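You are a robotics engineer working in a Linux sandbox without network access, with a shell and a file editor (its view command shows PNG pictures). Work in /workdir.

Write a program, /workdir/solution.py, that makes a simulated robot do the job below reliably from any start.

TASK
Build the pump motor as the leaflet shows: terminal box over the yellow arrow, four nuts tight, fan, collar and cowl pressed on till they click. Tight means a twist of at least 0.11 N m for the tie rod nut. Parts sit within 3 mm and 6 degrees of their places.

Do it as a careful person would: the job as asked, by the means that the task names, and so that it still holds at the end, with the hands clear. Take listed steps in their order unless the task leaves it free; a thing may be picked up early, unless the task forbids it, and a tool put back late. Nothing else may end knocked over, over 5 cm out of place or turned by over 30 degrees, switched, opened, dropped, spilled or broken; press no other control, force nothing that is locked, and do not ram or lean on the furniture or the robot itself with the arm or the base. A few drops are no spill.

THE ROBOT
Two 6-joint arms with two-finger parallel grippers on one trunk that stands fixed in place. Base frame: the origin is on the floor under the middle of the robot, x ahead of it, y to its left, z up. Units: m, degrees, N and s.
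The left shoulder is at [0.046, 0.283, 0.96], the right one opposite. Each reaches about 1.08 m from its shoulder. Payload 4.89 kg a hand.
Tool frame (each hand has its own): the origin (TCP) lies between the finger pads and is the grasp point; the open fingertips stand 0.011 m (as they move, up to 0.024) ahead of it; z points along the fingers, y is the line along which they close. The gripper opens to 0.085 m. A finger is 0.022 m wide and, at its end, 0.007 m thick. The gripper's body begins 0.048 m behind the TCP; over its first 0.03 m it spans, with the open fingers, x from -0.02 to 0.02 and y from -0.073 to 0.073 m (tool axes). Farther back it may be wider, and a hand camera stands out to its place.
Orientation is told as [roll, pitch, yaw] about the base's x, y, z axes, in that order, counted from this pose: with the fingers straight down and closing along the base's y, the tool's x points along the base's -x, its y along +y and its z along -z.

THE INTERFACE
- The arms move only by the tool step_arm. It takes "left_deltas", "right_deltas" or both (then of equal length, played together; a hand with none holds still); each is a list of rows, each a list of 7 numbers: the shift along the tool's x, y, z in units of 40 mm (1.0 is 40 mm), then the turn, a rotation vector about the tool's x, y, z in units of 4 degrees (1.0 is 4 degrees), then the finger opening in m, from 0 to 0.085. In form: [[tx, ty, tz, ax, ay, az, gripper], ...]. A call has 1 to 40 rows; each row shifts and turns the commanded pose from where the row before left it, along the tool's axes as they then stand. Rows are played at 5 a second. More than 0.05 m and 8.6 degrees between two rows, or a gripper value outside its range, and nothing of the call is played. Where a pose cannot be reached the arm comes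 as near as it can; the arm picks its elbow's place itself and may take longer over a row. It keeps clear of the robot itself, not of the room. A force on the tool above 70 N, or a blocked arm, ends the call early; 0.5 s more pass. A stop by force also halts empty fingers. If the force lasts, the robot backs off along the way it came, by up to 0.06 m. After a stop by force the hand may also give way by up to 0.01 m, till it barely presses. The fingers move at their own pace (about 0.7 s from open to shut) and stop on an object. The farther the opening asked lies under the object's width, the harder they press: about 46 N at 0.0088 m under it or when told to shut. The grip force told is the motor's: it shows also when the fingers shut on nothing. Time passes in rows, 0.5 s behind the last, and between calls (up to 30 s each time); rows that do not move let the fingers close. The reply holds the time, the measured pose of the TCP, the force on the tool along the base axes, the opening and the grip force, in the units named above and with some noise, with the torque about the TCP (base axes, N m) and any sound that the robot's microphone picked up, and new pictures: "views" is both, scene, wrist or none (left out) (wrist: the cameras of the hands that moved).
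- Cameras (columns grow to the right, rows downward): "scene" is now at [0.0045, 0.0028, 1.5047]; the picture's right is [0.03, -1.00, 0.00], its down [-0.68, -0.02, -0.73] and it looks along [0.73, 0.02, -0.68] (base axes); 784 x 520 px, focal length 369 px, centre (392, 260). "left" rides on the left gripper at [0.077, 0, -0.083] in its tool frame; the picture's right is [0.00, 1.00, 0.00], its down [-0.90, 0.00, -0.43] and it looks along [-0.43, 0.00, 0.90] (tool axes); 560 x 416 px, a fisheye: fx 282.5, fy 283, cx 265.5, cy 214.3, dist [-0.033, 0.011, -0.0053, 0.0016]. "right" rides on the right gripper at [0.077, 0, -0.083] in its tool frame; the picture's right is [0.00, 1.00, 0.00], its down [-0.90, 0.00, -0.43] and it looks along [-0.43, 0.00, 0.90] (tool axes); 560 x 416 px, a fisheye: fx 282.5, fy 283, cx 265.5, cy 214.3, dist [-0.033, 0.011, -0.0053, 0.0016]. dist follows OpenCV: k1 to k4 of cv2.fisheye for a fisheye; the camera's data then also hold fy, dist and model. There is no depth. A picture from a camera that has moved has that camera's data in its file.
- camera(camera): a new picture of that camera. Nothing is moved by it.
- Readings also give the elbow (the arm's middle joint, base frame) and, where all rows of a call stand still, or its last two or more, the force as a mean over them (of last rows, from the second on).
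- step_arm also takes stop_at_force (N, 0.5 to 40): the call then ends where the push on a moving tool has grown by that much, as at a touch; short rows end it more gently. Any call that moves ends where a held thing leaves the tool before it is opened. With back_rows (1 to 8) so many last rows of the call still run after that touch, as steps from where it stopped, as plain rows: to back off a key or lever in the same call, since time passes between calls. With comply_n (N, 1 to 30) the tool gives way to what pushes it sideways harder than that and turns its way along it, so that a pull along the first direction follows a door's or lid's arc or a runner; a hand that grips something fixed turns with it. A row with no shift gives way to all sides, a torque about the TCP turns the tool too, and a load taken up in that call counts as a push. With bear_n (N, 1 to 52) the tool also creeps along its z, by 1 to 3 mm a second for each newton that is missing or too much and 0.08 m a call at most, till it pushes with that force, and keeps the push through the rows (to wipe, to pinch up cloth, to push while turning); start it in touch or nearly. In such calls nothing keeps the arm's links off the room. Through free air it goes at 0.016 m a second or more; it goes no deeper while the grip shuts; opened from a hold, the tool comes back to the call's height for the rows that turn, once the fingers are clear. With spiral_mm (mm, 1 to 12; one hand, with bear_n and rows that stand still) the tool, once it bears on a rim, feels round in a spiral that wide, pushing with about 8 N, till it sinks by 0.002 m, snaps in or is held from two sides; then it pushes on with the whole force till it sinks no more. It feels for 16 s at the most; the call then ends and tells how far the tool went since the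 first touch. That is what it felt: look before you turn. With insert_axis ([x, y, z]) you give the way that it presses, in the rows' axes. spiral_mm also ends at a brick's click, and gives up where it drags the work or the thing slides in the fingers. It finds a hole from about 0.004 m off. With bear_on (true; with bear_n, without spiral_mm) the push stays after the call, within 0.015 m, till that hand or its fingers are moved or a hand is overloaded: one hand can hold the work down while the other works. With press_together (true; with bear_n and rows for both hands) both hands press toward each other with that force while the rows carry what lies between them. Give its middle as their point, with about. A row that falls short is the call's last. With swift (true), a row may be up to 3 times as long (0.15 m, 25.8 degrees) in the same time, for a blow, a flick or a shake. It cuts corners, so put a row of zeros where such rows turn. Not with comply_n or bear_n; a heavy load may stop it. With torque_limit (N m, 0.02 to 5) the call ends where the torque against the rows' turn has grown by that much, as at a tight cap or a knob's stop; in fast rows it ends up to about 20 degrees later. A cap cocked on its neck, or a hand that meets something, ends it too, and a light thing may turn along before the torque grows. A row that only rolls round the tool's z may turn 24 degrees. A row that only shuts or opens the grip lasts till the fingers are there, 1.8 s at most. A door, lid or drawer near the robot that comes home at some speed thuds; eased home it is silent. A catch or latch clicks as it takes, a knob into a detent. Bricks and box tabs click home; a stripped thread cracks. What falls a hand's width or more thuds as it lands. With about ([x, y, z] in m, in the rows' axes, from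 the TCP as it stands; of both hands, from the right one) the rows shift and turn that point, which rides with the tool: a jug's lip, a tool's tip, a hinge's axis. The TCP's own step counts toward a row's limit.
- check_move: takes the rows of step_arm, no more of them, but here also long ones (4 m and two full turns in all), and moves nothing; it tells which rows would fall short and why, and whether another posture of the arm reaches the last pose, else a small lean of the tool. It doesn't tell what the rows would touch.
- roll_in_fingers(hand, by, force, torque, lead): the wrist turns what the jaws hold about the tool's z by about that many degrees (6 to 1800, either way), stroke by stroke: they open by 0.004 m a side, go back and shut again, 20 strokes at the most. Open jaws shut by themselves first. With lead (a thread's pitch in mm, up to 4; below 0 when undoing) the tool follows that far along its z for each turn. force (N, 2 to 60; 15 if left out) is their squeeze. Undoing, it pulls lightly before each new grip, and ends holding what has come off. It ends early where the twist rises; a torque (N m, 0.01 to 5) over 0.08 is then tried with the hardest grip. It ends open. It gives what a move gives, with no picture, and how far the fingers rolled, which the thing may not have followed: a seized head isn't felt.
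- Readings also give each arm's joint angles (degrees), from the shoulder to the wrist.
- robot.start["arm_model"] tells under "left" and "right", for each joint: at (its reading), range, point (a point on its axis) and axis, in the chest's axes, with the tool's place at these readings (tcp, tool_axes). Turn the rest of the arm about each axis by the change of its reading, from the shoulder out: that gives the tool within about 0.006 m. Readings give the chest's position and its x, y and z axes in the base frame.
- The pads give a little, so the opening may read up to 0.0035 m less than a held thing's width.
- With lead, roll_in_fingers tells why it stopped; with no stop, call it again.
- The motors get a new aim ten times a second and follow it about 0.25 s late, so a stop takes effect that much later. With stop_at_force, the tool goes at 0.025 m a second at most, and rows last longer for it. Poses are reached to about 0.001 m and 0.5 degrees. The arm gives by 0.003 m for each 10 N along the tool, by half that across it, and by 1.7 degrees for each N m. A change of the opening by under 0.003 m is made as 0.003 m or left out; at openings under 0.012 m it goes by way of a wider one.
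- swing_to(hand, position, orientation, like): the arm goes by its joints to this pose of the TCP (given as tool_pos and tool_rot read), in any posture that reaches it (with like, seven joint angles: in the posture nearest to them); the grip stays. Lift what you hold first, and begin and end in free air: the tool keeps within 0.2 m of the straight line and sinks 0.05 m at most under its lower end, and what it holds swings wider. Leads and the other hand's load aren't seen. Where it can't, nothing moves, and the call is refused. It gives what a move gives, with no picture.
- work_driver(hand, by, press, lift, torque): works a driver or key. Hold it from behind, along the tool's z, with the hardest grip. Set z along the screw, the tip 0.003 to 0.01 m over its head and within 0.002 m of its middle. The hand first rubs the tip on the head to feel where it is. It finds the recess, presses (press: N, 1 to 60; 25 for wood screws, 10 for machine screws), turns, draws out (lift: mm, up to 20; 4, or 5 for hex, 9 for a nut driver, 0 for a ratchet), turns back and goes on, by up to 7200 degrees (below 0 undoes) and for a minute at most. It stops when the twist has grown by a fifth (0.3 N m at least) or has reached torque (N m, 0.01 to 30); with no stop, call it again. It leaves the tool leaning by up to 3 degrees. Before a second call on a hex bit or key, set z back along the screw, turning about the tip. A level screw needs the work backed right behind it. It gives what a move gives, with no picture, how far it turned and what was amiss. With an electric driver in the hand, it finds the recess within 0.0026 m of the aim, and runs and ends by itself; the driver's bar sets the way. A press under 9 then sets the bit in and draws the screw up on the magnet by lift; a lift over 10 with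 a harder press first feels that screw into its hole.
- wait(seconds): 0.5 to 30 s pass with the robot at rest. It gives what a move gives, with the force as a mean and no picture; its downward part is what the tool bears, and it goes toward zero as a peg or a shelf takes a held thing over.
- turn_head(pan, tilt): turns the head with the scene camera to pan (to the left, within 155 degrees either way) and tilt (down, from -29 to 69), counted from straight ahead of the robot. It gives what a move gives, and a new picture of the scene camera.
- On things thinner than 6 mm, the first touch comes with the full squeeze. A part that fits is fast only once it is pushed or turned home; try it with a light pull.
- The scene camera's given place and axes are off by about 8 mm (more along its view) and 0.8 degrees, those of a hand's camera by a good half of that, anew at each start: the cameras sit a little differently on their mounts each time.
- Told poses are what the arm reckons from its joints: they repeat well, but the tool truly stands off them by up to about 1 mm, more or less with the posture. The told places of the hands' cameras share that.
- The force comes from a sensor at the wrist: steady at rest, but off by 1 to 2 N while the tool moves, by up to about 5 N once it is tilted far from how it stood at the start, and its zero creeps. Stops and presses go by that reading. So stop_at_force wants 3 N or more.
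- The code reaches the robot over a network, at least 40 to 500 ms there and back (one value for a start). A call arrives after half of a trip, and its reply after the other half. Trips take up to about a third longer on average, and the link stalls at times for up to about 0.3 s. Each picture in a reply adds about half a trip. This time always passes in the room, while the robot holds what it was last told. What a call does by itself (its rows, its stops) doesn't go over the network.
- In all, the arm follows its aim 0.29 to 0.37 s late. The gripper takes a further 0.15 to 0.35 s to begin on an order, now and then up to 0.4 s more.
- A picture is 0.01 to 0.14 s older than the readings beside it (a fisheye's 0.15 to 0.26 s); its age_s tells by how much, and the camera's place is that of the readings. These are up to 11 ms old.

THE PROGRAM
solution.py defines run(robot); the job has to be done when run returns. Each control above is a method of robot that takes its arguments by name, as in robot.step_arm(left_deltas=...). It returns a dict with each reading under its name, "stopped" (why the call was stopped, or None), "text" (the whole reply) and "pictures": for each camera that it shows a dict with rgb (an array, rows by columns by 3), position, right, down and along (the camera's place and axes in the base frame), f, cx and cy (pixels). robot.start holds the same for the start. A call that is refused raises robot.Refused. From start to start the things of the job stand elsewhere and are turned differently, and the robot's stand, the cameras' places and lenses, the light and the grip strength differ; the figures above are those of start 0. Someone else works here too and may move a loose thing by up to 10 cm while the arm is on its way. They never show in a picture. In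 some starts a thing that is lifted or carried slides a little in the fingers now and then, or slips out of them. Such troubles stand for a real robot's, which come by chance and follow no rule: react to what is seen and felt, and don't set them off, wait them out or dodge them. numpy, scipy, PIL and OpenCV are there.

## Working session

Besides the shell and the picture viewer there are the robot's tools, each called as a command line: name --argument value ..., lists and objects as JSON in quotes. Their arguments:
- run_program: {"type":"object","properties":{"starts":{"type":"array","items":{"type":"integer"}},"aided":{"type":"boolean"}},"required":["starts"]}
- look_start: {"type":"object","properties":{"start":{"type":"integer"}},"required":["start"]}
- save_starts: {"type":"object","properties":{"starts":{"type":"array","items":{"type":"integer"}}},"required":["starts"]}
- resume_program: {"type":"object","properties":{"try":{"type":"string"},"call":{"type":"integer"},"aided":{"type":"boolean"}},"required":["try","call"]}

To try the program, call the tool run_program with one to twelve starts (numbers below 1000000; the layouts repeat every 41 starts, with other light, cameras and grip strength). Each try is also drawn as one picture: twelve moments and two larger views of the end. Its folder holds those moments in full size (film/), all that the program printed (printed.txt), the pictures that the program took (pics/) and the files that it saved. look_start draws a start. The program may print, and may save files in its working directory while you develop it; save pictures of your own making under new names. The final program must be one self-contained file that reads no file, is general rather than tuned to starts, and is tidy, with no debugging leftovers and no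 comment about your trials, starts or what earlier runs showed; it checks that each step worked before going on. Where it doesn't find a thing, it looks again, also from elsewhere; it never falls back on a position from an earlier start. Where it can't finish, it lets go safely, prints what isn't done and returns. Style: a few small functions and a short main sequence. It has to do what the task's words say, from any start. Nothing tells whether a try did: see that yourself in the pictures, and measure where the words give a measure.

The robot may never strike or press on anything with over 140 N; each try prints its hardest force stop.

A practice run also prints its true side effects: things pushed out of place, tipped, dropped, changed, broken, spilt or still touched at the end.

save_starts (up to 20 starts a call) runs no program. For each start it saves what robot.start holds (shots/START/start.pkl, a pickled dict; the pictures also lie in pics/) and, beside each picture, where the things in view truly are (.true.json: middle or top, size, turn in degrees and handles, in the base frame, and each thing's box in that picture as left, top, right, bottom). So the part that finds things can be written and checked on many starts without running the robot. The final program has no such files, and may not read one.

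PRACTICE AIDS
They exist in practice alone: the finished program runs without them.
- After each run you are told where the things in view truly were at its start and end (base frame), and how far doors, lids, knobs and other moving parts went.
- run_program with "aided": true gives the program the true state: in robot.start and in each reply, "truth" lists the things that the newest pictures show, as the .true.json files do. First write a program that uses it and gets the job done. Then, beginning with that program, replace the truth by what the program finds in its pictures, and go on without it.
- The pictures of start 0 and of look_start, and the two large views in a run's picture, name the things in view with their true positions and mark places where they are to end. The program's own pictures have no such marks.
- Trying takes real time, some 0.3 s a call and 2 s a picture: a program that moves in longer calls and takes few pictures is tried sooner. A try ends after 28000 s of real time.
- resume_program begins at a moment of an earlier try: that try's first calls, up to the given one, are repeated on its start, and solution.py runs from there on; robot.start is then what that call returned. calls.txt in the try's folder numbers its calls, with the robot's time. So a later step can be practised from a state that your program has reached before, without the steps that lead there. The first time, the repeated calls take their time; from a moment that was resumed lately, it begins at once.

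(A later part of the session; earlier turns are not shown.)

run_program --starts '[1,2,3,4]' --aided true

```text
start 1: the program ran to its end; ended at 1259 s after 663 calls; force stops 0; side effects: none; picture: runs/032_start1/film.png
truly, at the start (base frame, m): wave washer middle [0.73, 0.37, 0.755], turned -90.0 degrees; orange-sealed bearing middle [0.687, 0.216, 0.745], turned -61.0 degrees; orange-sealed bearing middle [0.688, 0.308, 0.745], turned -60.0 degrees; motor rotor middle [0.87, 0.24, 0.825], turned -90.0 degrees; upright stator housing middle [0.842, -0.106, 0.778], turned -106.0 degrees; rear end shield middle [0.825, 0.356, 0.749], turned -114.0 degrees; tie rod nut middle [0.624, -0.232, 0.745], turned -30.0 degrees; cooling fan middle [0.89, -0.354, 0.751], turned -83.0 degrees; fan collar middle [0.666, -0.28, 0.744], turned -86.0 degrees; fan cowl middle [1.016, -0.303, 0.765], turned -107.0 degrees; nut driver middle [0.676, 0.064, 0.755], turned -64.0 degrees
truly, at the end (base frame, m): motor rotor middle [0.851, 0.04, 0.838], turned -78.0 degrees; upright stator housing middle [0.838, 0.04, 0.83], turned -90.0 degrees; rear end shield middle [0.85, 0.04, 0.874], turned -179.0 degrees; tie rod nut middle [0.811, 0.001, 0.881], turned 149.0 degrees; tie rod nut middle [0.889, 0.079, 0.88], turned -70.0 degrees; tie rod nut middle [0.889, 0.001, 0.881], turned 147.0 degrees; tie rod nut middle [0.811, 0.079, 0.881], turned -146.0 degrees; cooling fan middle [0.89, -0.354, 0.751], turned -83.0 degrees; fan collar middle [0.666, -0.28, 0.744], turned -86.0 degrees; fan cowl middle [1.016, -0.303, 0.765], turned -107.0 degrees; nut driver middle [0.676, 0.064, 0.755], turned -64.0 degrees
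Not done: a nut does not get tight. Still to fit: fan, collar, cowl

start 2: the program ran to its end; ended at 534 s after 336 calls; force stops 0; side effects: none; picture: runs/032_start2/film.png
truly, at the start (base frame, m): wave washer middle [0.73, 0.37, 0.755], turned -90.0 degrees; orange-sealed bearing middle [0.675, 0.215, 0.745], turned -110.0 degrees; orange-sealed bearing middle [0.769, 0.287, 0.745], turned -70.0 degrees; motor rotor middle [0.87, 0.24, 0.825], turned -90.0 degrees; upright stator housing middle [0.966, -0.149, 0.778], turned -64.0 degrees; rear end shield middle [0.957, 0.348, 0.749], turned -99.0 degrees; tie rod nut middle [0.675, -0.08, 0.745], turned -107.0 degrees; tie rod nut middle [0.75, -0.153, 0.745], turned -59.0 degrees; cooling fan middle [0.818, -0.258, 0.751], turned -101.0 degrees; fan collar middle [0.627, -0.226, 0.744], turned -87.0 degrees; fan cowl middle [1.042, -0.313, 0.765], turned -72.0 degrees; nut driver middle [0.703, 0.062, 0.755], turned -71.0 degrees
truly, at the end (base frame, m): orange-sealed bearing middle [0.851, 0.04, 0.871], turned -60.0 degrees; motor rotor middle [0.85, 0.04, 0.838], turned -77.0 degrees; upright stator housing middle [0.839, 0.04, 0.83], turned -90.0 degrees; rear end shield middle [0.863, 0.025, 0.907], turned -176.0 degrees; tie rod nut middle [0.675, -0.08, 0.745], turned -107.0 degrees; tie rod nut middle [0.731, -0.091, 0.745], turned -60.0 degrees; tie rod nut middle [0.793, -0.139, 0.745], turned -96.0 degrees; tie rod nut middle [0.75, -0.153, 0.745], turned -59.0 degrees; cooling fan middle [0.818, -0.258, 0.751], turned -101.0 degrees; fan collar middle [0.627, -0.226, 0.744], turned -87.0 degrees; fan cowl middle [1.042, -0.313, 0.765], turned -72.0 degrees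; nut driver middle [0.703, 0.062, 0.755], turned -71.0 degrees
Looking again: the stator housing slipped out.
Looking again: the rear end shield slipped out.
Not done: no rear end shield could be picked up. Still to fit: rear end shield, nut, nut, nut, nut, fan, collar, cowl

start 3: the program ran to its end; ended at 577 s after 377 calls; force stops 0; side effects: none; picture: runs/032_start3/film.png
truly, at the start (base frame, m): wave washer middle [0.73, 0.37, 0.755], turned -90.0 degrees; orange-sealed bearing middle [0.781, 0.16, 0.745], turned -58.0 degrees; orange-sealed bearing middle [0.648, 0.227, 0.745], turned -55.0 degrees; motor rotor middle [0.87, 0.24, 0.825], turned -90.0 degrees; upright stator housing middle [0.859, -0.109, 0.778], turned -78.0 degrees; rear end shield middle [0.913, 0.416, 0.749], turned -56.0 degrees; cooling fan middle [0.839, -0.241, 0.751], turned -112.0 degrees; fan collar middle [0.783, -0.333, 0.744], turned -77.0 degrees; fan cowl middle [1.007, -0.291, 0.765], turned -105.0 degrees; nut driver middle [0.639, 0.048, 0.755], turned -85.0 degrees
truly, at the end (base frame, m): motor rotor middle [0.85, 0.04, 0.838], turned -77.0 degrees; upright stator housing middle [0.838, 0.04, 0.83], turned -90.0 degrees; rear end shield middle [0.85, 0.04, 0.875], turned -90.0 degrees; tie rod nut middle [0.762, -0.042, 0.745], turned -61.0 degrees; tie rod nut middle [0.763, -0.086, 0.745], turned -109.0 degrees; tie rod nut middle [0.636, -0.132, 0.745], turned -28.0 degrees; tie rod nut middle [0.705, -0.228, 0.745], turned -30.0 degrees; cooling fan middle [0.839, -0.241, 0.751], turned -112.0 degrees; fan collar middle [0.783, -0.333, 0.744], turned -77.0 degrees; fan cowl middle [1.007, -0.291, 0.765], turned -105.0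 degrees; nut driver middle [0.639, 0.048, 0.755], turned -85.0 degrees
Looking again: the rear end shield slipped out.
Not done: no rear end shield could be picked up. Still to fit: rear end shield, nut, nut, nut, nut, fan, collar, cowl

start 4: the program ran to its end; ended at 2213 s after 1286 calls; force stops 0; side effects: none; picture: runs/032_start4/film.png
truly, at the start (base frame, m): wave washer middle [0.73, 0.37, 0.755], turned -90.0 degrees; orange-sealed bearing middle [0.774, 0.199, 0.745], turned -105.0 degrees; orange-sealed bearing middle [0.707, 0.281, 0.745], turned -126.0 degrees; motor rotor middle [0.87, 0.24, 0.825], turned -90.0 degrees; upright stator housing middle [0.985, -0.134, 0.778], turned -114.0 degrees; rear end shield middle [0.954, 0.351, 0.749], turned -52.0 degrees; cooling fan middle [0.859, -0.358, 0.751], turned -84.0 degrees; fan collar middle [0.782, -0.313, 0.744], turned -85.0 degrees; fan cowl middle [1.005, -0.335, 0.765], turned -111.0 degrees; nut driver middle [0.669, 0.072, 0.755], turned -95.0 degrees
truly, at the end (base frame, m): orange-sealed bearing middle [0.85, 0.04, 0.871], turned -114.0 degrees; motor rotor middle [0.85, 0.04, 0.838], turned -77.0 degrees; upright stator housing middle [0.838, 0.04, 0.83], turned -90.0 degrees; rear end shield middle [0.85, 0.04, 0.873], turned -90.0 degrees; tie rod nut middle [0.889, 0.001, 0.881], turned -105.0 degrees; tie rod nut middle [0.811, 0.079, 0.881], turned -97.0 degrees; tie rod nut middle [0.811, 0.001, 0.881], turned -43.0 degrees; tie rod nut middle [0.889, 0.079, 0.881], turned -74.0 degrees; cooling fan middle [0.85, 0.04, 0.897], turned -58.0 degrees; fan collar middle [0.85, 0.04, 0.912], turned -63.0 degrees; fan cowl middle [0.85,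 0.04, 0.898], turned -86.0 degrees; nut driver middle [0.669, 0.072, 0.755], turned -95.0 degrees
Done: the motor is built.
```

```bash
cd /workdir; cat runs/032_start4/notes.txt | cut -c1-230
```

```text
31 39 jig [850.2  39.4 740.6] -0.2   w85.3 F(1 1 1)
31 39 survey [('stator', 996, -140, 740, -25), ('cowl', 1005, -336, 740, 0), ('fan', 860, -359, 740, 0), ('collar', 783, -314, 740, 0), ('nut', 785, -80, 740, 8), ('nut', 742, -109, 741, -3), ('nut', 816, -269, 739, -12), ('nut', 
63 91 jig [850.   39.9 739.8] 0.1   w85.3 F(2 -0 1)
63 91 survey [('rear e', 953, 350, 740, 38), ('rotor', 870, 240, 743, 0), ('bearin', 707, 281, 740, 0), ('bearin', 774, 199, 739, 0), ('wave w', 730, 370, 753, 0)]   w85.3 F(2 -0 1)
75 120 gripped wave w true (730 369 754) d (0.3 -0.4 0.5) y-90 t0  w34.0 F(1 -0 1)
80 129 above wave w true (850 39 938) d (0.3 -0.2 0.7) y-90 t0 togo (-0.3 -0.7 145.0) w34.0 F(-0 0 0)
83 140 lowered wave w true (850 40 794) d (0.6 -0.1 0.8) y-90 t0 togo (-0.6 0.2 0.9) w34.0 F(-0 1 3)
88 146 washer [0. 0. 0.] 0.89 [6.7, 8.2]   w42.3 F(0 0 -0)
103 172 miss (array([707., 281., 740.]), np.float64(-12.122541814309104))   w43.6 F(1 -0 0)
117 191 survey [('rear e', 954, 350, 740, 38), ('rotor', 870, 240, 743, 0), ('bearin', 774, 199, 739, 0), ('bearin', 797, 245, 739, 0)]   w85.3 F(1 -0 0)
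129 217 gripped bearin true (774 199 740) d (0.5 0.4 0.1) y-105 t0  w34.8 F(1 -0 1)
134 225 above bearin true (851 39 932) d (0.8 -0.4 0.5) y-147 t0 togo (0.3 -0.5 148.2) w34.8 F(0 1 0)
137 237 lowered bearin true (851 40 789) d (1.1 -0.3 -0.4) y-147 t0 togo (-0.0 0.4 6.1) w34.8 F(0 0 2)
140 241 lowered bearin true (851 40 790) d (1.1 -0.2 0.5) y-147 t0 togo (-0.0 0.3 6.2) w34.8 F(-5 2 -3)
143 245 lowered bearin true (851 40 790) d (1.0 -0.2 0.4) y-147 t0 togo (-0.1 0.2 6.3) w34.8 F(-3 1 -3)
146 250 lowered bearin true (851 40 790) d (0.5 -0.7 -0.5) y-147 t0 togo (0.5 0.7 7.2) w34.8 F(0 -1 2)
149 255 lowered bearin true (850 39 790) d (0.5 -0.8 0.3) y-147 t1 togo (-0.5 0.0 6.4) w34.8 F(0 1 1)
152 260 lowered bearin true (850 40 789) d (0.5 -0.5 -0.3) y-147 t0 togo (-0.5 0.5 6.0) w34.8 F(0 0 1)
155 264 lowered bearin true (851 39 791) d (0.3 -0.1 0.3) y-147 t1 togo (0.7 -0.7 7.4) w34.8 F(-0 1 1)
158 269 lowered bearin true (852 40 791) d (0.5 -0.4 -0.1) y-147 t0 togo (1.5 0.4 7.8) w34.8 F(-0 0 1)
161 274 lowered bearin true (850 39 790) d (0.9 -0.7 0.7) y-147 t0 togo (-0.9 -0.3 6.0) w34.8 F(-0 0 1)
164 279 lowered bearin true (850 40 789) d (0.6 -0.7 -0.3) y-148 t0 togo (-0.5 0.9 6.0) w34.8 F(0 -2 -0)
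167 283 lowered bearin true (850 40 789) d (0.2 -0.2 -0.6) y-147 t1 togo (-0.1 0.0 6.3) w34.8 F(-3 2 -2)
170 288 lowered bearin true (850 40 789) d (1.0 -0.2 -0.2) y-147 t0 togo (-1.0 0.3 5.9) w34.8 F(-0 0 1)
173 293 lowered bearin true (850 40 789) d (0.5 0.4 -0.2) y-148 t1 togo (-0.3 -0.3 5.9) w34.8 F(-4 1 -1)
193 339 gripped bearin true (775 198 740) d (0.5 -0.2 -0.0) y-105 t0  w34.8 F(0 -0 1)
198 347 above bearin true (850 39 932) d (0.2 -0.5 0.6) y-148 t0 togo (-0.1 -0.6 148.1) w34.8 F(0 1 -0)
201 358 lowered bearin true (850 39 789) d (0.3 -0.7 -0.5) y-148 t0 togo (-0.3 -0.2 6.2) w34.8 F(1 -0 1)
204 363 lowered bearin true (851 40 790) d (1.0 -0.6 0.3) y-148 t0 togo (-0.0 0.5 6.4) w34.8 F(0 0 0)
207 368 lowered bearin true (850 39 789) d (0.5 -0.7 -0.6) y-148 t0 togo (-0.4 -0.2 6.3) w34.8 F(0 0 -0)
210 373 lowered bearin true (850 40 789) d (0.4 -0.5 -0.4) y-148 t0 togo (-0.3 0.6 6.1) w34.8 F(1 -0 0)
213 378 lowered bearin true (851 38 791) d (0.4 -0.8 0.1) y-148 t0 togo (0.5 -1.1 7.6) w34.8 F(-1 2 3)
216 382 lowered bearin true (850 40 789) d (0.4 -0.8 -0.4) y-148 t0 togo (-0.4 0.7 6.1) w34.8 F(0 -0 1)
219 387 lowered bearin true (850 40 789) d (0.3 -0.6 -0.5) y-148 t0 togo (-0.2 0.7 6.2) w34.8 F(0 2 0)
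222 391 lowered bearin true (851 40 789) d (0.9 -0.2 -0.5) y-149 t1 togo (0.2 0.3 6.2) w34.8 F(-4 1 1)
225 396 lowered bearin true (850 38 791) d (0.2 -0.7 0.2) y-148 t0 togo (-0.5 -1.2 7.5) w34.8 F(0 2 1)
228 400 lowered bearin true (850 40 790) d (-0.3 -0.9 -0.2) y-148 t1 togo (0.3 1.1 6.9) w34.8 F(0 -1 1)
231 405 lowered bearin true (850 38 790) d (-0.0 -0.5 -0.9) y-148 t1 togo (0.2 -1.5 7.6) w34.8 F(0 1 2)
234 410 lowered bearin true (850 40 789) d (0.9 -0.2 -0.5) y-149 t1 togo (-1.1 0.2 6.2) w34.8 F(3 -1 1)
237 415 lowered bearin true (851 39 790) d (0.1 -0.1 -0.7) y-148 t1 togo (1.0 -0.7 7.4) w34.8 F(1 1 1)
257 461 gripped bearin true (776 198 740) d (0.5 0.2 -0.2) y-106 t1  w34.8 F(1 -0 1)
262 469 above bearin true (850 39 932) d (-0.2 -0.9 -0.5) y-149 t1 togo (0.3 0.0 149.2) w34.8 F(-0 0 0)
265 481 lowered bearin true (850 40 789) d (-0.2 -0.2 -0.7) y-149 t1 togo (0.1 0.3 6.4) w34.8 F(-1 0 1)
268 485 lowered bearin true (851 39 790) d (0.4 -0.8 -0.2) y-149 t1 togo (0.6 -0.1 6.9) w34.8 F(0 0 1)
271 491 lowered bearin true (850 39 789) d (0.3 -0.8 -0.6) y-149 t1 togo (-0.3 -0.1 6.3) w34.8 F(0 -0 2)
274 495 lowered bearin true (852 40 790) d (0.7 -0.7 -0.8) y-149 t1 togo (1.2 0.8 7.5) w34.8 F(-2 -2 4)
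277 500 lowered bearin true (850 39 790) d (0.3 -0.2 -0.2) y-149 t1 togo (-0.2 -0.7 6.9) w34.8 F(0 1 2)
280 504 lowered bearin true (849 40 789) d (-0.3 -0.1 -0.4) y-149 t1 togo (-0.7 0.2 6.1) w34.8 F(-0 0 2)
283 509 lowered bearin true (850 39 789) d (0.4 -0.8 -0.6) y-149 t1 togo (-0.2 -0.2 6.3) w34.8 F(-2 2 -3)
286 514 lowered bearin true (853 40 790) d (0.3 -0.4 -1.2) y-149 t4 togo (2.6 0.6 7.9) w34.8 F(0 0 1)
289 519 lowered bearin true (849 39 790) d (0.2 -0.3 -1.2) y-149 t3 togo (-1.2 -0.6 7.9) w34.8 F(2 -0 1)
292 524 lowered bearin true (850 40 788) d (0.4 -0.7 -1.2) y-149 t3 togo (-0.4 0.9 5.9) w34.8 F(1 0 2)
295 528 lowered bearin true (851 38 789) d (0.8 -1.0 -1.5) y-149 t3 togo (0.1 -1.0 7.2) w34.8 F(0 1 1)
298 533 lowered bearin true (849 40 787) d (0.1 -0.2 -1.6) y-149 t3 togo (-1.1 0.4 5.3) w34.8 F(2 -0 -5)
301 537 pushed bearin true (849 40 787) d (0.1 -0.2 -1.6) y-149 t3 togo (-0.1 0.0 0.0) w34.8 F(1 1 9)
318 563 pushed bearin true (850 39 784) d (-1.6 -0.5 -7.0) y-149 t0 togo (0.7 -0.6 -4.2) w14.0 F(-5 3 44)
319 565 pressed bearin true (850 39 784) d (-0.6 -0.9 -8.0) y-149 t0 togo (0.3 -0.1 1.3) w13.6 F(-0 0 1)
332 581 gripped rotor true (870 240 745) d (1.1 0.1 0.2) y-90 t0  w11.6 F(0 -1 2)
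338 594 above rotor true (851 40 806) d (1.9 -0.8 -0.4) y-78 t0 togo (-0.8 -0.2 48.6) w11.6 F(1 -0 -6)
341 601 lowered rotor true (851 39 758) d (-0.3 -0.3 0.1) y-77 t1 togo (0.5 -0.3 0.1) w11.6 F(-0 1 -5)
343 603 pushed rotor true (851 39 758) d (-0.4 -0.3 0.1) y-77 t0 togo (-0.1 -0.2 0.1) w11.6 F(-1 1 9)
360 632 gripped stator true (996 -139 740) d (-0.2 1.3 0.1) y-114 t0  w40.4 F(1 1 2)
365 641 above stator true (850 41 931) d (-1.3 1.1 -0.8) y-90 t1 togo (0.2 0.8 138.8) w40.4 F(0 1 -11)
368 653 lowered stator true (850 40 792) d (-0.4 0.8 -0.3) y-90 t0 togo (-0.4 -0.5 -0.4) w40.4 F(0 1 -11)
370 655 pushed stator true (850 40 792) d (-0.8 0.4 -0.8) y-90 t1 togo (-0.7 0.1 -0.3) w40.4 F(-0 1 3)
387 686 gripped bearin true (797 244 740) d (1.0 -0.2 0.6) y-127 t0  w34.8 F(1 -0 2)
392 694 above bearin true (850 39 935) d (0.4 -0.7 0.6) y-114 t0 togo (-0.3 -0.2 68.6) w34.8 F(1 -0 -0)
395 702 lowered bearin true (850 39 866) d (0.3 -0.7 0.5) y-113 t0 togo (-0.4 -0.2 -0.3) w34.8 F(1 -1 -0)
398 706 pushed bearin true (851 39 866) d (0.9 -0.5 0.8) y-114 t0 togo (0.1 -0.3 -0.5) w34.8 F(-0 -0 14)
414 733 gripped rear e true (954 350 740) d (0.5 -0.7 0.1) y-52 t0  w46.0 F(1 0 1)
419 741 above rear e true (852 38 930) d (0.4 -0.9 -0.5) y-89 t0 togo (1.6 -1.0 66.7) w46.0 F(0 -1 -1)
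422 749 lowered rear e true (850 39 867) d (-0.2 -1.2 -0.3) y-90 t0 togo (0.2 0.3 3.5) w46.0 F(-0 -1 1)
426 754 pushed rear e true (851 39 865) d (0.5 -1.2 -0.1) y-90 t0 togo (0.1 0.0 -2.2) w46.0 F(-3 0 17)
442 780 pushed rear e true (851 39 864) d (8.4 -1.2 -7.2) y-90 t0 togo (0.0 0.3 -1.3) w22.4 F(-4 2 45)
443 782   STOP stopped in row 5 (left hand): the held thing left the tool; the commanded pose is now the measured one
444 783 pressed rear e true (851 39 864) d (8.6 -1.1 -7.4) y-90 t0 togo (0.4 0.2 0.2) w24.4 F(1 -0 1)
458 808 gripped nut true (815 -268 740) d (0.1 0.2 0.2) y-74 t0  w10.0 F(0 2 3)
463 818 above nut true (891 78 933) d (0.4 -0.2 0.3) y-30 t0 togo (1.4 0.0 50.1) w10.0 F(-0 0 2)
466 825 lowered nut true (889 79 882) d (0.3 0.6 0.2) y-29 t0 togo (-0.5 0.3 -0.8) w10.0 F(-0 0 2)
467 830 stroke [889.1  78.3 881.8] -0.15 true (889 79 882) d (-0.1 0.7 0.2) y-149 t0   w10.0 F(-3 3 2)
472 857 stroke [888.8  78.6 880.1] -0.15 true (889 79 880) d (0.2 0.4 -0.1) y-29 t0   w10.0 F(-1 0 2)
477 882 stroke [889.   78.8 878.5] -0.18 true (889 79 878) d (-0.0 0.2 -0.5) y91 t0   w10.0 F(1 1 2)
482 908 stroke [889.1  78.9 876.8] -0.22 true (889 79 877) d (-0.1 0.1 0.2) y-149 t0   w10.0 F(-1 -1 4)
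497 933 gripped nut true (743 -109 740) d (1.5 -0.3 0.0) y-67 t1  w10.0 F(-0 1 2)
502 940 above nut true (812 1 932) d (0.7 0.1 0.3) y-33 t1 togo (0.2 0.3 49.0) w10.0 F(0 0 2)
505 948 lowered nut true (812 1 885) d (1.0 0.3 0.1) y-33 t1 togo (-0.2 0.1 2.2) w10.0 F(-1 0 6)
508 952 lowered nut true (812 2 885) d (0.5 1.1 -0.2) y-33 t1 togo (0.3 0.3 2.5) w10.0 F(-2 0 7)
511 956 lowered nut true (811 1 882) d (0.8 0.9 0.0) y-32 t0 togo (-1.0 -0.5 -0.7) w10.0 F(1 1 2)
512 961 stroke [8.112e+02 8.000e-01 8.818e+02] -0.18 true (811 1 882) d (-0.2 0.2 0.2) y-151 t0   w10.0 F(1 3 2)
517 984 stroke [811.5   0.9 880.1] -0.16 true (811 1 880) d (-0.5 0.1 -0.1) y-31 t0   w10.0 F(3 1 2)
522 1009 stroke [811.8   1.1 878.5] -0.19 true (811 1 878) d (-0.8 -0.1 -0.5) y89 t0   w10.0 F(3 1 2)
527 1032 stroke [811.7   1.1 876.8] -0.22 true (811 1 877) d (-0.7 -0.1 0.2) y-150 t0   w10.0 F(-0 1 2)
542 1058 gripped nut true (784 -79 740) d (-0.1 0.6 -0.5) y-53 t0  w10.0 F(0 -0 1)
547 1066 above nut true (889 1 931) d (0.2 0.2 -0.4) y-94 t0 togo (-0.2 0.5 48.7) w10.0 F(0 0 2)
550 1073 lowered nut true (889 1 882) d (0.7 0.6 -0.6) y-94 t0 togo (-0.5 0.1 0.0) w10.0 F(0 1 2)
551 1078 stroke [8.888e+02 5.000e-01 8.818e+02] -0.16 true (889 1 882) d (0.2 0.5 0.2) y147 t0   w10.0 F(-3 3 2)
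556 1101 stroke [888.6   1.1 880.1] -0.16 true (889 1 880) d (0.4 -0.1 -0.1) y-93 t0   w10.0 F(0 1 2)
561 1126 stroke [888.4   1.2 878.5] -0.17 true (889 1 878) d (0.6 -0.2 -0.5) y27 t0   w10.0 F(-0 0 2)
566 1151 stroke [888.5   1.2 876.8] -0.15 true (889 1 877) d (0.5 -0.2 0.2) y147 t0   w10.0 F(-1 -1 3)
581 1176 gripped nut true (770 -46 740) d (0.2 1.4 -0.2) y-44 t1  w10.0 F(0 -1 1)
586 1184 above nut true (811 79 932) d (0.2 0.8 -0.5) y-85 t1 togo (-0.7 -0.2 49.8) w10.0 F(0 0 1)
589 1191 lowered nut true (812 79 885) d (0.8 0.5 -0.2) y-85 t1 togo (-0.3 0.1 2.5) w10.0 F(-1 -0 6)
592 1196 lowered nut true (812 80 886) d (0.5 1.2 0.3) y-85 t0 togo (-0.0 0.2 3.0) w10.0 F(0 0 2)
595 1200 lowered nut true (811 79 883) d (0.5 1.3 -0.1) y-85 t0 togo (-1.0 -0.7 0.4) w10.0 F(1 0 2)
596 1204 stroke [811.4  78.5 881.8] -0.19 true (811 79 882) d (-0.4 0.5 0.2) y154 t0   w10.0 F(0 1 2)
601 1230 stroke [811.3  78.5 880.1] -0.16 true (811 79 880) d (-0.3 0.5 -0.1) y-86 t0   w10.0 F(-0 0 2)
606 1255 stroke [811.5  78.7 878.5] -0.20 true (811 79 878) d (-0.5 0.3 -0.5) y34 t0   w10.0 F(1 0 2)
611 1279 stroke [811.3  78.8 876.8] -0.18 true (811 79 877) d (-0.3 0.2 0.2) y154 t0   w10.0 F(-1 0 3)
651 1332 twist -0.01 true (889 79 876) d (-0.1 0.1 -0.5) y91 t0  1/0 1/0 -4/0 -1/0 0/0 -2/0 -1/0 -8/0 -11/0 -12/0 -13/0 -16/0 -15/0 -21/0 -24/0 -23/0 -25/0 -27/0 -26/0 -28/0 F[3.0, -1.0, 2.0]  w18.0 F(0 1 2)
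686 1378 twist -0.03 true (889 79 876) d (-0.1 0.1 -0.1) y-29 t0  8/0 6/0 1/0 5/0 3/0 2/0 1/0 0/0 -5/0 -1/0 -8/0 -9/0 -13/0 -12/0 -12/0 -16/0 -20/0 -18/0 -19/0 -19/0 F[-1.0, -2.0, 2.0]  w18.0 F(0 1 2)
708 1408 twist 0.13 true (889 79 876) d (-0.1 0.1 -0.0) y-63 t0  11/0 12/0 12/0 17/4 18/4 22/4 17/8 F[2.0, 1.0, 2.0]  w18.4 F(0 -0 1)
727 1433 twist 0.07 true (889 79 876) d (-0.1 0.1 0.0) y-67 t0  17/8 19/12 16/12 4/16 F[3.0, 2.0, 2.0]  w18.0 F(1 1 2)
749 1463 twist 0.13 true (889 79 876) d (-0.1 0.1 0.2) y-69 t0  11/16 5/12 -8/12 -8/4 -3/0 15/4 23/8 F[5.0, 3.0, 2.0]  w18.4 F(0 0 2)
765 1484 twist 0.14 true (889 79 876) d (-0.1 0.1 0.2) y-71 t0  24/8 F[5.0, 4.0, 2.0]  w18.4 F(1 0 2)
783 1507 twist 0.14 true (889 79 876) d (-0.1 0.1 0.2) y-73 t0  19/12 16/12 10/16 F[8.0, 4.0, 2.0]  w18.0 F(0 1 2)
805 1536 twist 0.18 true (889 79 876) d (-0.1 0.1 0.3) y-75 t0  6/16 5/12 -9/12 -23/4 -7/0 16/4 18/8 F[2.0, 1.0, 2.0]  w18.4 F(0 0 2)
844 1586 twist 0.00 true (811 1 876) d (-0.7 -0.1 -0.5) y90 t0  3/0 0/0 3/0 0/0 4/0 0/0 -2/0 -3/0 -4/0 -7/0 -10/0 -9/0 -12/0 -13/0 -20/0 -17/0 -19/0 -21/0 -21/0 -22/0 F[0.0, 2.0, 2.0]  w18.0 F(0 1 2)
879 1631 twist 0.10 true (811 1 876) d (-0.7 -0.1 -0.1) y-29 t0  8/0 5/0 3/0 2/0 4/0 7/0 1/0 0/0 2/0 -3/0 -5/0 -5/0 -6/0 -9/0 -11/0 -11/0 -8/0 -6/0 -11/0 -10/0 F[1.0, 2.0, 5.0]  w18.0 F(0 1 2)
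897 1657 twist 0.17 true (811 1 876) d (-0.7 -0.1 -0.1) y-43 t0  22/4 21/4 28/4 F[-4.0, 1.0, 1.0]  w18.0 F(0 -0 1)
936 1707 twist 0.01 true (889 1 876) d (0.5 -0.2 -0.5) y27 t0  0/0 2/0 1/0 1/0 -1/0 -1/0 -2/0 -6/0 -6/0 -8/0 -11/0 -14/0 -15/0 -18/0 -15/0 -22/0 -21/0 -26/0 -24/0 -27/0 F[3.0, -1.0, 2.0]  w18.0 F(1 1 2)
971 1752 twist 0.08 true (889 1 876) d (0.5 -0.2 -0.1) y-92 t0  3/0 6/0 6/0 3/0 5/0 4/0 2/0 1/0 -2/0 -6/0 -5/0 -5/0 -10/0 -15/0 -12/0 -15/0 -18/0 -17/0 -9/0 -6/0 F[3.0, -1.0, 2.0]  w18.0 F(0 1 2)
988 1778 twist 0.16 true (889 1 876) d (0.5 -0.2 -0.1) y-101 t0  19/0 31/4 F[5.0, -1.0, 2.0]  w18.0 F(0 -1 1)
1004 1799 twist 0.21 true (889 1 876) d (0.5 -0.2 -0.1) y-105 t0  24/4 F[4.0, 1.0, 2.0]  w18.0 F(-0 -1 1)
1043 1851 twist 0.02 true (811 79 876) d (-0.3 0.2 -0.5) y34 t0  -2/0 4/0 1/0 -1/0 1/0 1/0 -2/0 -4/0 -4/0 -9/0 -9/0 -10/0 -17/0 -17/0 -19/0 -20/0 -21/0 -20/0 -22/0 -26/0 F[3.0, 1.0, 2.0]  w18.0 F(0 2 2)
1078 1896 twist 0.09 true (811 79 876) d (-0.3 0.2 -0.1) y-85 t0  -1/0 1/0 -1/0 1/0 -1/0 -2/0 -2/0 -8/0 -4/0 -5/0 -12/0 -9/0 -15/0 -16/0 -19/0 -20/0 -22/0 -17/0 -16/0 -6/0 F[-0.0, 2.0, 2.0]  w18.0 F(-0 1 2)
1094 1920 twist 0.19 true (811 79 876) d (-0.3 0.2 -0.1) y-90 t0  26/0 F[0.0, -0.0, 3.0]  w18.0 F(-0 -1 0)
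1114 1948 twist 0.19 true (889 79 876) d (-0.1 0.1 0.4) y-75 t0  29/8 F[1.0, -1.0, 2.0]  w18.4 F(0 0 2)
1134 1977 twist 0.19 true (811 1 876) d (-0.7 -0.1 -0.1) y-43 t0  39/4 F[-3.0, 0.0, 1.0]  w18.0 F(1 -0 1)
1154 2004 twist 0.17 true (889 1 876) d (0.5 -0.2 -0.1) y-105 t0  32/4 F[4.0, 1.0, 1.0]  w18.0 F(0 -0 1)
1175 2033 twist 0.16 true (811 79 876) d (-0.3 0.2 -0.1) y-95 t0  19/4 26/4 F[1.0, -0.0, 0.0]  w18.0 F(1 -1 0)
1191 2055 twist 0.18 true (811 79 876) d (-0.3 0.2 -0.1) y-97 t0  27/8 F[1.0, 1.0, 1.0]  w18.4 F(0 -0 1)
1205 2078 gripped fan true (859 -358 740) d (-0.1 -0.0 -0.2) y-84 t0  w24.0 F(0 1 2)
1210 2086 above fan true (852 40 932) d (0.8 0.5 -0.8) y-58 t0 togo (0.9 -0.1 46.1) w24.0 F(0 0 1)
1213 2093 lowered fan true (851 40 887) d (0.7 0.6 -0.3) y-58 t0 togo (0.3 0.1 0.7) w24.0 F(-0 1 2)
1222 2105   HEARD snap
1222 2105 pushed fan true (851 40 886) d (0.0 -0.1 1.6) y-58 t0 togo (-0.1 0.1 -2.6) w24.0 F(-3 2 39)
1223 2107 click True fan true (850 40 886) d (-0.4 0.4 1.5) y-58 t0  w24.0 F(1 1 2)
1238 2133 gripped collar true (782 -314 740) d (0.1 0.2 -0.2) y-85 t0  w22.0 F(0 1 2)
1243 2141 above collar true (850 39 932) d (-0.3 -0.2 -0.2) y-63 t0 togo (0.2 -0.1 23.0) w22.0 F(0 1 1)
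1246 2147 lowered collar true (850 40 909) d (-0.1 0.6 -0.5) y-63 t0 togo (0.0 0.0 0.3) w22.0 F(0 1 2)
1249 2151   HEARD snap
1249 2151 pushed collar true (850 40 908) d (-0.6 0.4 -0.2) y-63 t0 togo (0.2 0.2 -1.1) w22.0 F(-1 1 13)
1250 2152 click True collar true (850 40 908) d (-0.5 0.5 -0.2) y-63 t0  w22.0 F(0 1 2)
1265 2177 gripped cowl true (1005 -335 740) d (1.3 0.7 -0.0) y-111 t0  w52.0 F(0 1 2)
1270 2185 above cowl true (852 41 932) d (1.6 1.6 -0.5) y-85 t0 togo (0.2 0.1 58.9) w52.0 F(1 1 1)
1273 2192 lowered cowl true (851 40 873) d (1.1 0.3 -2.5) y-86 t2 togo (-0.7 0.1 1.8) w52.0 F(0 3 4)
1281 2203   HEARD snap
1281 2203 pushed cowl true (850 40 873) d (0.2 -0.3 1.5) y-86 t0 togo (-1.3 0.1 -2.9) w52.0 F(-8 -2 36)
1282 2204 click True cowl true (850 40 873) d (0.9 0.2 1.5) y-86 t0  w52.0 F(-4 1 2)
```

```bash
cd /workdir; for s in 2 3; do cat runs/032_start$s/notes.txt | cut -c1-200; echo; done
```

```text
31 36 jig [849.6  39.7 740.9] -0.2   w85.1 F(-1 1 1)
31 36 survey [('stator', 976, -143, 740, 27), ('cowl', 1042, -313, 738, 0), ('fan', 818, -258, 740, 0), ('fan', 626, -220, 741, 0), ('nut', 675, -80, 741, 11), ('nut', 730, -91, 741, 0), ('nut', 749, 
63 84 jig [849.3  39.4 740.1] -0.1   w85.1 F(0 -1 -0)
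63 84 survey [('rear e', 955, 347, 740, -10), ('rotor', 869, 240, 743, 0), ('bearin', 674, 215, 740, 0), ('bearin', 768, 287, 740, 0), ('wave w', 729, 369, 754, 0)]   w85.1 F(0 -1 -0)
75 113 gripped wave w true (730 369 754) d (1.0 -0.2 0.0) y-90 t0  w34.0 F(0 0 1)
80 120 above wave w true (851 39 937) d (1.2 -0.4 0.2) y-90 t0 togo (0.5 -0.0 144.2) w34.0 F(0 -0 0)
83 132 lowered wave w true (850 40 793) d (0.7 0.4 -0.2) y-90 t0 togo (-0.0 0.2 0.6) w34.0 F(0 0 3)
88 137 washer [0. 0. 0.] 0.85 [5.7, 7.7]   w42.2 F(0 -0 0)
101 160 gripped bearin true (675 215 740) d (1.6 0.2 -0.1) y-110 t0  w34.8 F(0 -0 1)
106 167 above bearin true (851 39 932) d (1.6 0.2 -0.0) y-92 t0 togo (0.2 -0.6 148.4) w34.8 F(-0 0 -0)
109 179 lowered bearin true (850 40 789) d (0.8 0.4 -0.0) y-92 t0 togo (-0.1 0.3 5.4) w34.8 F(0 0 -1)
112 183 pushed bearin true (850 40 789) d (0.9 0.3 0.1) y-92 t1 togo (-0.1 0.0 -0.1) w34.8 F(-4 2 14)
129 206 pushed bearin true (850 40 784) d (0.6 1.3 -7.2) y-92 t0 togo (0.2 -0.3 -5.3) w14.4 F(-9 2 44)
130 208 pressed bearin true (850 40 784) d (0.7 1.1 -7.6) y-92 t0 togo (0.1 -0.4 1.2) w13.7 F(0 -0 1)
143 224 gripped rotor true (870 239 745) d (1.4 -0.2 0.5) y-90 t1  w11.5 F(0 -0 1)
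149 236 above rotor true (850 40 807) d (1.2 0.4 0.1) y-78 t0 togo (-0.2 -0.1 48.8) w11.5 F(0 1 -7)
152 243 lowered rotor true (851 39 759) d (0.3 0.7 0.3) y-78 t0 togo (0.6 -0.3 0.6) w11.5 F(0 0 -7)
155 247 pushed rotor true (850 39 758) d (-0.3 0.8 0.5) y-78 t0 togo (-0.6 -0.0 -0.8) w11.5 F(-1 1 10)
172 274 gripped stator true (976 -144 740) d (-0.3 -0.0 -0.6) y-64 t0  w40.0 F(1 2 2)
174 278   STOP stopped in row 5 (right hand): the held thing left the tool; the commanded pose is now the measured one
174 278 SLIP stator true (960 -155 740) d (-16.0 -10.4 -119.3) y-62 t0  w20.4 F(-1 1 1)
188 298 survey [('stator', 961, -154, 739, 29), ('cowl', 1042, -313, 739, 0), ('fan', 818, -258, 739, 0), ('fan', 625, -220, 740, 0), ('nut', 730, -91, 740, -1), ('nut', 749, -153, 740, 3), ('nut', 67
200 323 gripped stator true (960 -155 740) d (-1.1 0.1 -0.4) y-63 t0  w40.3 F(0 1 2)
205 332 above stator true (850 40 931) d (-0.5 0.1 -1.2) y-90 t0 togo (0.3 -0.0 139.1) w40.0 F(-1 1 -12)
208 343 lowered stator true (850 39 792) d (-0.1 -0.2 -0.9) y-90 t0 togo (-0.0 -0.3 0.0) w40.0 F(-0 2 -11)
210 346 pushed stator true (850 39 792) d (-0.3 0.0 -1.2) y-90 t1 togo (-0.5 -0.4 -0.3) w40.0 F(-1 1 4)
227 375 gripped bearin true (769 287 740) d (1.3 0.1 -0.1) y-70 t0  w34.8 F(0 -0 1)
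232 382 above bearin true (850 39 934) d (1.2 0.2 0.2) y-59 t0 togo (-0.5 -0.6 67.7) w34.8 F(0 0 0)
235 390 lowered bearin true (850 39 866) d (0.9 -0.7 -0.2) y-59 t0 togo (-0.2 0.3 0.1) w34.8 F(0 0 0)
238 394 pushed bearin true (850 39 866) d (0.4 -0.7 0.0) y-59 t0 togo (0.3 0.2 -0.2) w34.8 F(-1 1 16)
254 420 gripped rear e true (957 347 740) d (1.3 -0.2 -0.3) y-99 t0  w45.5 F(-0 -1 1)
257 426   STOP stopped in row 9 (left hand): the held thing left the tool; the commanded pose is now the measured one
257 426 SLIP rear e true (864 25 855) d (15.0 -14.5 -77.9) y-178 t65  w35.2 F(0 -0 0)
270 443 survey []   w85.1 F(1 -1 0)
270 443 miss None   w85.1 F(1 -1 0)
283 459 survey []   w85.1 F(0 -1 1)
283 459 miss None   w85.1 F(0 -1 1)
296 476 survey []   w85.1 F(-0 -1 1)
296 476 miss None   w85.1 F(-0 -1 1)
309 493 survey []   w85.1 F(0 -1 1)
309 493 miss None   w85.1 F(0 -1 1)
322 509 survey []   w85.1 F(-0 -1 1)
322 509 miss None   w85.1 F(-0 -1 1)
335 528 survey []   w85.1 F(1 -1 0)

31 34 jig [849.2  40.5 740.2] -0.3   w85.3 F(1 1 1)
31 34 survey [('stator', 870, -106, 739, 12), ('cowl', 1007, -290, 738, 0), ('fan', 839, -240, 739, 0), ('collar', 783, -333, 739, 0), ('nut', 636, -131, 740, -25), ('nut', 705, -227, 739, 30), ('nut'
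63 79 jig [849.9  39.9 739.5] 0.2   w85.3 F(-0 -1 1)
63 79 survey [('rear e', 912, 416, 741, 34), ('rotor', 869, 240, 743, 0), ('bearin', 647, 227, 740, 0), ('bearin', 781, 160, 738, 0), ('wave w', 729, 370, 753, 0)]   w85.3 F(-0 -1 1)
75 107 gripped wave w true (730 369 754) d (0.6 -0.6 0.5) y-90 t0  w34.0 F(-0 -0 1)
80 114 above wave w true (850 40 938) d (0.7 -0.0 -0.0) y-90 t0 togo (-0.6 0.1 146.0) w34.0 F(-0 0 0)
83 125 lowered wave w true (850 40 794) d (0.6 0.2 0.9) y-90 t0 togo (-0.5 -0.1 1.1) w34.0 F(-0 0 3)
88 131 washer [0. 0. 0.] 0.82 [5.8, 7.8]   w42.0 F(-0 0 0)
101 151 gripped bearin true (648 227 740) d (0.4 0.0 0.2) y-55 t0  w34.9 F(0 0 1)
106 158 above bearin true (849 39 933) d (-0.1 -0.1 0.0) y-37 t0 togo (-0.8 -0.8 150.0) w34.9 F(0 -0 -0)
109 169 lowered bearin true (850 40 789) d (0.4 -0.3 -0.3) y-36 t0 togo (-0.3 0.4 6.3) w34.9 F(0 0 2)
112 173 lowered bearin true (851 40 790) d (0.4 -0.2 0.3) y-36 t0 togo (0.8 0.2 6.7) w34.9 F(-1 -0 1)
115 178 lowered bearin true (850 39 789) d (0.8 -0.7 -0.2) y-36 t0 togo (-0.8 -0.1 6.2) w34.9 F(0 0 1)
118 182 lowered bearin true (850 40 789) d (-0.3 -0.5 -0.1) y-37 t0 togo (0.4 0.6 6.1) w34.9 F(0 0 1)
121 186 lowered bearin true (850 40 789) d (-0.2 -0.3 -0.4) y-36 t0 togo (0.3 0.4 6.4) w34.9 F(-0 3 -1)
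124 190 lowered bearin true (850 40 789) d (-0.2 -0.2 -0.4) y-36 t0 togo (0.2 0.3 6.4) w34.9 F(2 1 3)
127 194 lowered bearin true (850 40 790) d (0.0 -0.0 0.5) y-36 t0 togo (0.2 0.1 6.5) w34.9 F(1 3 -3)
130 198 lowered bearin true (852 40 791) d (0.6 -0.5 0.4) y-36 t0 togo (1.4 0.6 7.6) w34.9 F(-0 -1 0)
133 203 lowered bearin true (850 39 789) d (0.7 -0.8 -0.1) y-36 t0 togo (-0.5 -0.1 6.1) w34.9 F(3 2 -1)
136 207 lowered bearin true (850 40 789) d (0.8 0.1 -0.2) y-36 t1 togo (-0.9 0.1 6.2) w34.9 F(2 -3 -1)
139 211 lowered bearin true (851 38 791) d (0.7 -0.4 0.1) y-37 t0 togo (0.5 -1.5 7.9) w34.9 F(-0 1 1)
142 216 lowered bearin true (849 40 789) d (-0.2 -0.4 -0.2) y-37 t0 togo (-0.7 0.5 6.2) w34.9 F(0 0 1)
145 220 lowered bearin true (850 39 789) d (0.5 -0.8 -0.4) y-37 t0 togo (-0.1 -0.3 6.4) w34.9 F(-4 4 -2)
165 262 gripped bearin true (649 227 740) d (0.1 0.0 1.2) y-55 t0  w34.9 F(0 -0 0)
170 270 above bearin true (850 39 933) d (0.4 -0.7 1.4) y-37 t0 togo (-0.3 -0.2 148.6) w34.9 F(-0 1 -0)
173 281 lowered bearin true (851 40 789) d (0.6 -0.0 1.0) y-37 t0 togo (0.5 0.2 5.0) w34.9 F(1 0 0)
176 284 pushed bearin true (851 40 788) d (0.6 0.2 1.0) y-37 t0 togo (-0.1 -0.4 -1.0) w34.9 F(-4 2 15)
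193 307 pushed bearin true (851 40 784) d (2.0 0.2 -7.0) y-36 t0 togo (-0.3 -0.2 -4.5) w14.5 F(-9 2 43)
194 309 pressed bearin true (851 40 784) d (2.1 0.0 -7.1) y-36 t0 togo (-0.6 0.1 1.0) w13.7 F(1 -0 1)
207 323 gripped rotor true (870 240 745) d (1.2 -0.3 0.4) y-90 t0  w11.5 F(0 -0 0)
213 335 above rotor true (852 40 807) d (0.9 0.0 0.3) y-77 t0 togo (0.6 -0.2 49.2) w11.5 F(-0 0 -7)
216 341 lowered rotor true (851 40 758) d (0.2 -0.1 0.2) y-77 t1 togo (0.6 -0.1 0.3) w11.5 F(-1 0 -6)
219 344 pushed rotor true (851 40 758) d (0.9 0.1 0.2) y-78 t0 togo (-0.1 0.0 0.2) w11.5 F(-2 1 12)
236 370 gripped stator true (870 -108 740) d (-0.1 -0.5 0.2) y-78 t0  w40.3 F(1 1 2)
241 378 above stator true (850 40 932) d (0.2 -0.2 -0.4) y-90 t1 togo (-0.2 -0.1 140.0) w39.9 F(-0 1 -12)
244 388 lowered stator true (850 40 792) d (-0.1 0.1 -0.9) y-90 t0 togo (0.3 -0.1 0.6) w39.9 F(0 1 -11)
246 391 pushed stator true (850 40 792) d (0.2 -0.6 -0.2) y-90 t1 togo (-0.4 0.4 -0.6) w39.9 F(-0 -2 3)
263 420 gripped bearin true (781 160 740) d (0.4 -0.4 0.7) y-58 t0  w34.9 F(0 0 -0)
268 428 above bearin true (850 40 935) d (-0.2 -0.3 1.2) y7 t0 togo (0.2 0.4 68.3) w34.9 F(0 0 -1)
271 435 lowered bearin true (850 40 866) d (0.2 -0.1 -2.0) y9 t0 togo (-0.2 0.2 2.5) w34.9 F(-0 0 3)
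274 438 pushed bearin true (850 40 866) d (-0.2 0.0 -1.9) y9 t0 togo (0.3 -0.1 -0.1) w34.9 F(-0 1 18)
290 463 gripped rear e true (913 416 740) d (0.3 0.1 0.4) y-56 t0  w46.0 F(-1 -0 0)
295 471 above rear e true (850 39 932) d (-0.0 -0.5 0.6) y-90 t0 togo (0.1 -0.5 67.8) w46.0 F(-1 -0 -2)
297 476   STOP stopped in row 15 (left hand): the held thing left the tool; the commanded pose is now the measured one
297 476 SLIP rear e true (850 39 863) d (0.0 -1.3 -11.5) y-90 t2  w12.0 F(-0 0 2)
311 492 survey []   w85.3 F(0 -0 -1)
311 492 miss None   w85.3 F(0 -0 -1)
324 507 survey []   w85.3 F(-0 -0 -1)
324 507 miss None   w85.3 F(-0 -0 -1)
337 525 survey []   w85.3 F(0 -1 -1)
337 525 miss None   w85.3 F(0 -1 -1)
350 540 survey []   w85.3 F(0 -0 -0)
350 540 miss None   w85.3 F(0 -0 -0)
363 555 survey []   w85.3 F(0 -1 -1)
363 555 miss None   w85.3 F(0 -1 -1)
376 573 survey []   w85.3 F(0 -1 -1)
```

```bash
cd /workdir; grep -E "twist|pressed|STOP|HEARD|miss" runs/032_start1/notes.txt | cut -c1-220; grep -c lowered runs/032_start1/notes.txt; ls runs/032_start2/film runs/032_start2/pics | head -30 | tr '\n' ' '
```

```text
146 247 pressed bearin true (851 40 784) d (1.0 0.9 -7.6) y-50 t0 togo (-0.2 -0.2 0.5) w13.6 F(-0 0 1)
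274 469   STOP stopped in row 5 (left hand): the held thing left the tool; the commanded pose is now the measured one
275 471 pressed rear e true (851 40 864) d (7.7 1.0 -7.0) y-180 t0 togo (0.4 -0.3 0.3) w24.4 F(0 0 1)
467 995 twist 0.00 true (889 79 876) d (-0.5 0.5 -0.8) y148 t0  0/-1 1/-1 2/-1 1/-1 -2/-1 -3/-1 -7/-1 -9/-1 -7/-1 -6/-1 -9/-1 F[2.0, 1.0, 1.0]  w18.1 F(-1 0 -1)
502 1041 twist -0.02 true (889 79 876) d (-0.5 0.5 -0.4) y27 t0  3/-1 4/-1 5/-1 10/-1 13/-1 11/-1 16/-1 16/-1 16/-1 15/-1 20/-1 19/-1 21/-1 19/-1 15/-1 12/-1 9/-1 9/-1 8/-1 10/-1 F[4.0, 7.0, -0.0]  w18.1 F(-0 0 -1)
525 1074 twist 0.02 true (889 79 876) d (-0.5 0.5 -0.3) y-22 t0  3/-1 12/-1 14/-1 12/-1 21/-1 19/-1 23/-1 26/-1 F[-4.0, -3.0, -5.0]  w18.1 F(-2 -2 -1)
548 1103 twist 0.16 true (889 79 876) d (-0.5 0.5 -0.2) y-62 t0  6/-1 10/-1 12/-1 14/-1 18/4 18/4 18/4 16/8 F[-3.0, 1.0, -8.0]  w18.3 F(-1 -0 -1)
564 1125 twist 0.15 true (889 79 876) d (-0.5 0.5 -0.1) y-64 t0  26/8 F[-7.0, -5.0, 0.0]  w18.1 F(-2 -2 -1)
572 1135   STOP stopped in row 1 (right hand): the held thing left the tool; the commanded pose is now the measured one
592 1159 twist 0.03 true (889 79 876) d (-0.5 0.5 0.1) y-64 t0  0/-100 5/-100 8/-100 7/-100 7/-100 10/-100 7/-100 8/-100 4/-100 0/-100 0/-100 -2/-100 -2/-100 F[-7.0, 1.0, 10.0]  w18.1 F(-0 1 -1)
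612 1190 twist 0.01 true (889 79 876) d (-0.5 0.5 0.2) y-63 t0  8/16 11/12 2/8 -1/4 25/-1 F[-5.0, -3.0, -5.0]  w18.1 F(-1 -3 -1)
628 1210 twist 0.16 true (889 79 876) d (-0.5 0.5 0.2) y-66 t0  25/4 F[-4.0, 0.0, -4.0]  w18.1 F(-2 -3 -1)
644 1231 twist 0.15 true (889 79 876) d (-0.5 0.5 0.2) y-68 t0  26/8 F[-2.0, 1.0, -9.0]  w18.3 F(-1 -2 -1)
660 1252 twist 0.13 true (889 79 876) d (-0.5 0.5 0.2) y-70 t0  28/8 F[2.0, 3.0, -5.0]  w17.6 F(-2 -2 -1)
17
runs/032_start2/film: 00_0s.png 01_26s.png 02_61s.png 03_81s.png 04_113s.png 05_146s.png 06_187s.png 07_236s.png 08_292s.png 09_347s.png 10_435s.png 11_534s.png  runs/032_start2/pics: 000_left.json 000_left.png 000_right.json 000_right.png 000_scene.json 000_scene.png 004_right.json 004_right.png 008_right.json 008_right.png 011_right.json 011_right.png 015_right.json 015_right.png 019_right.json 
```

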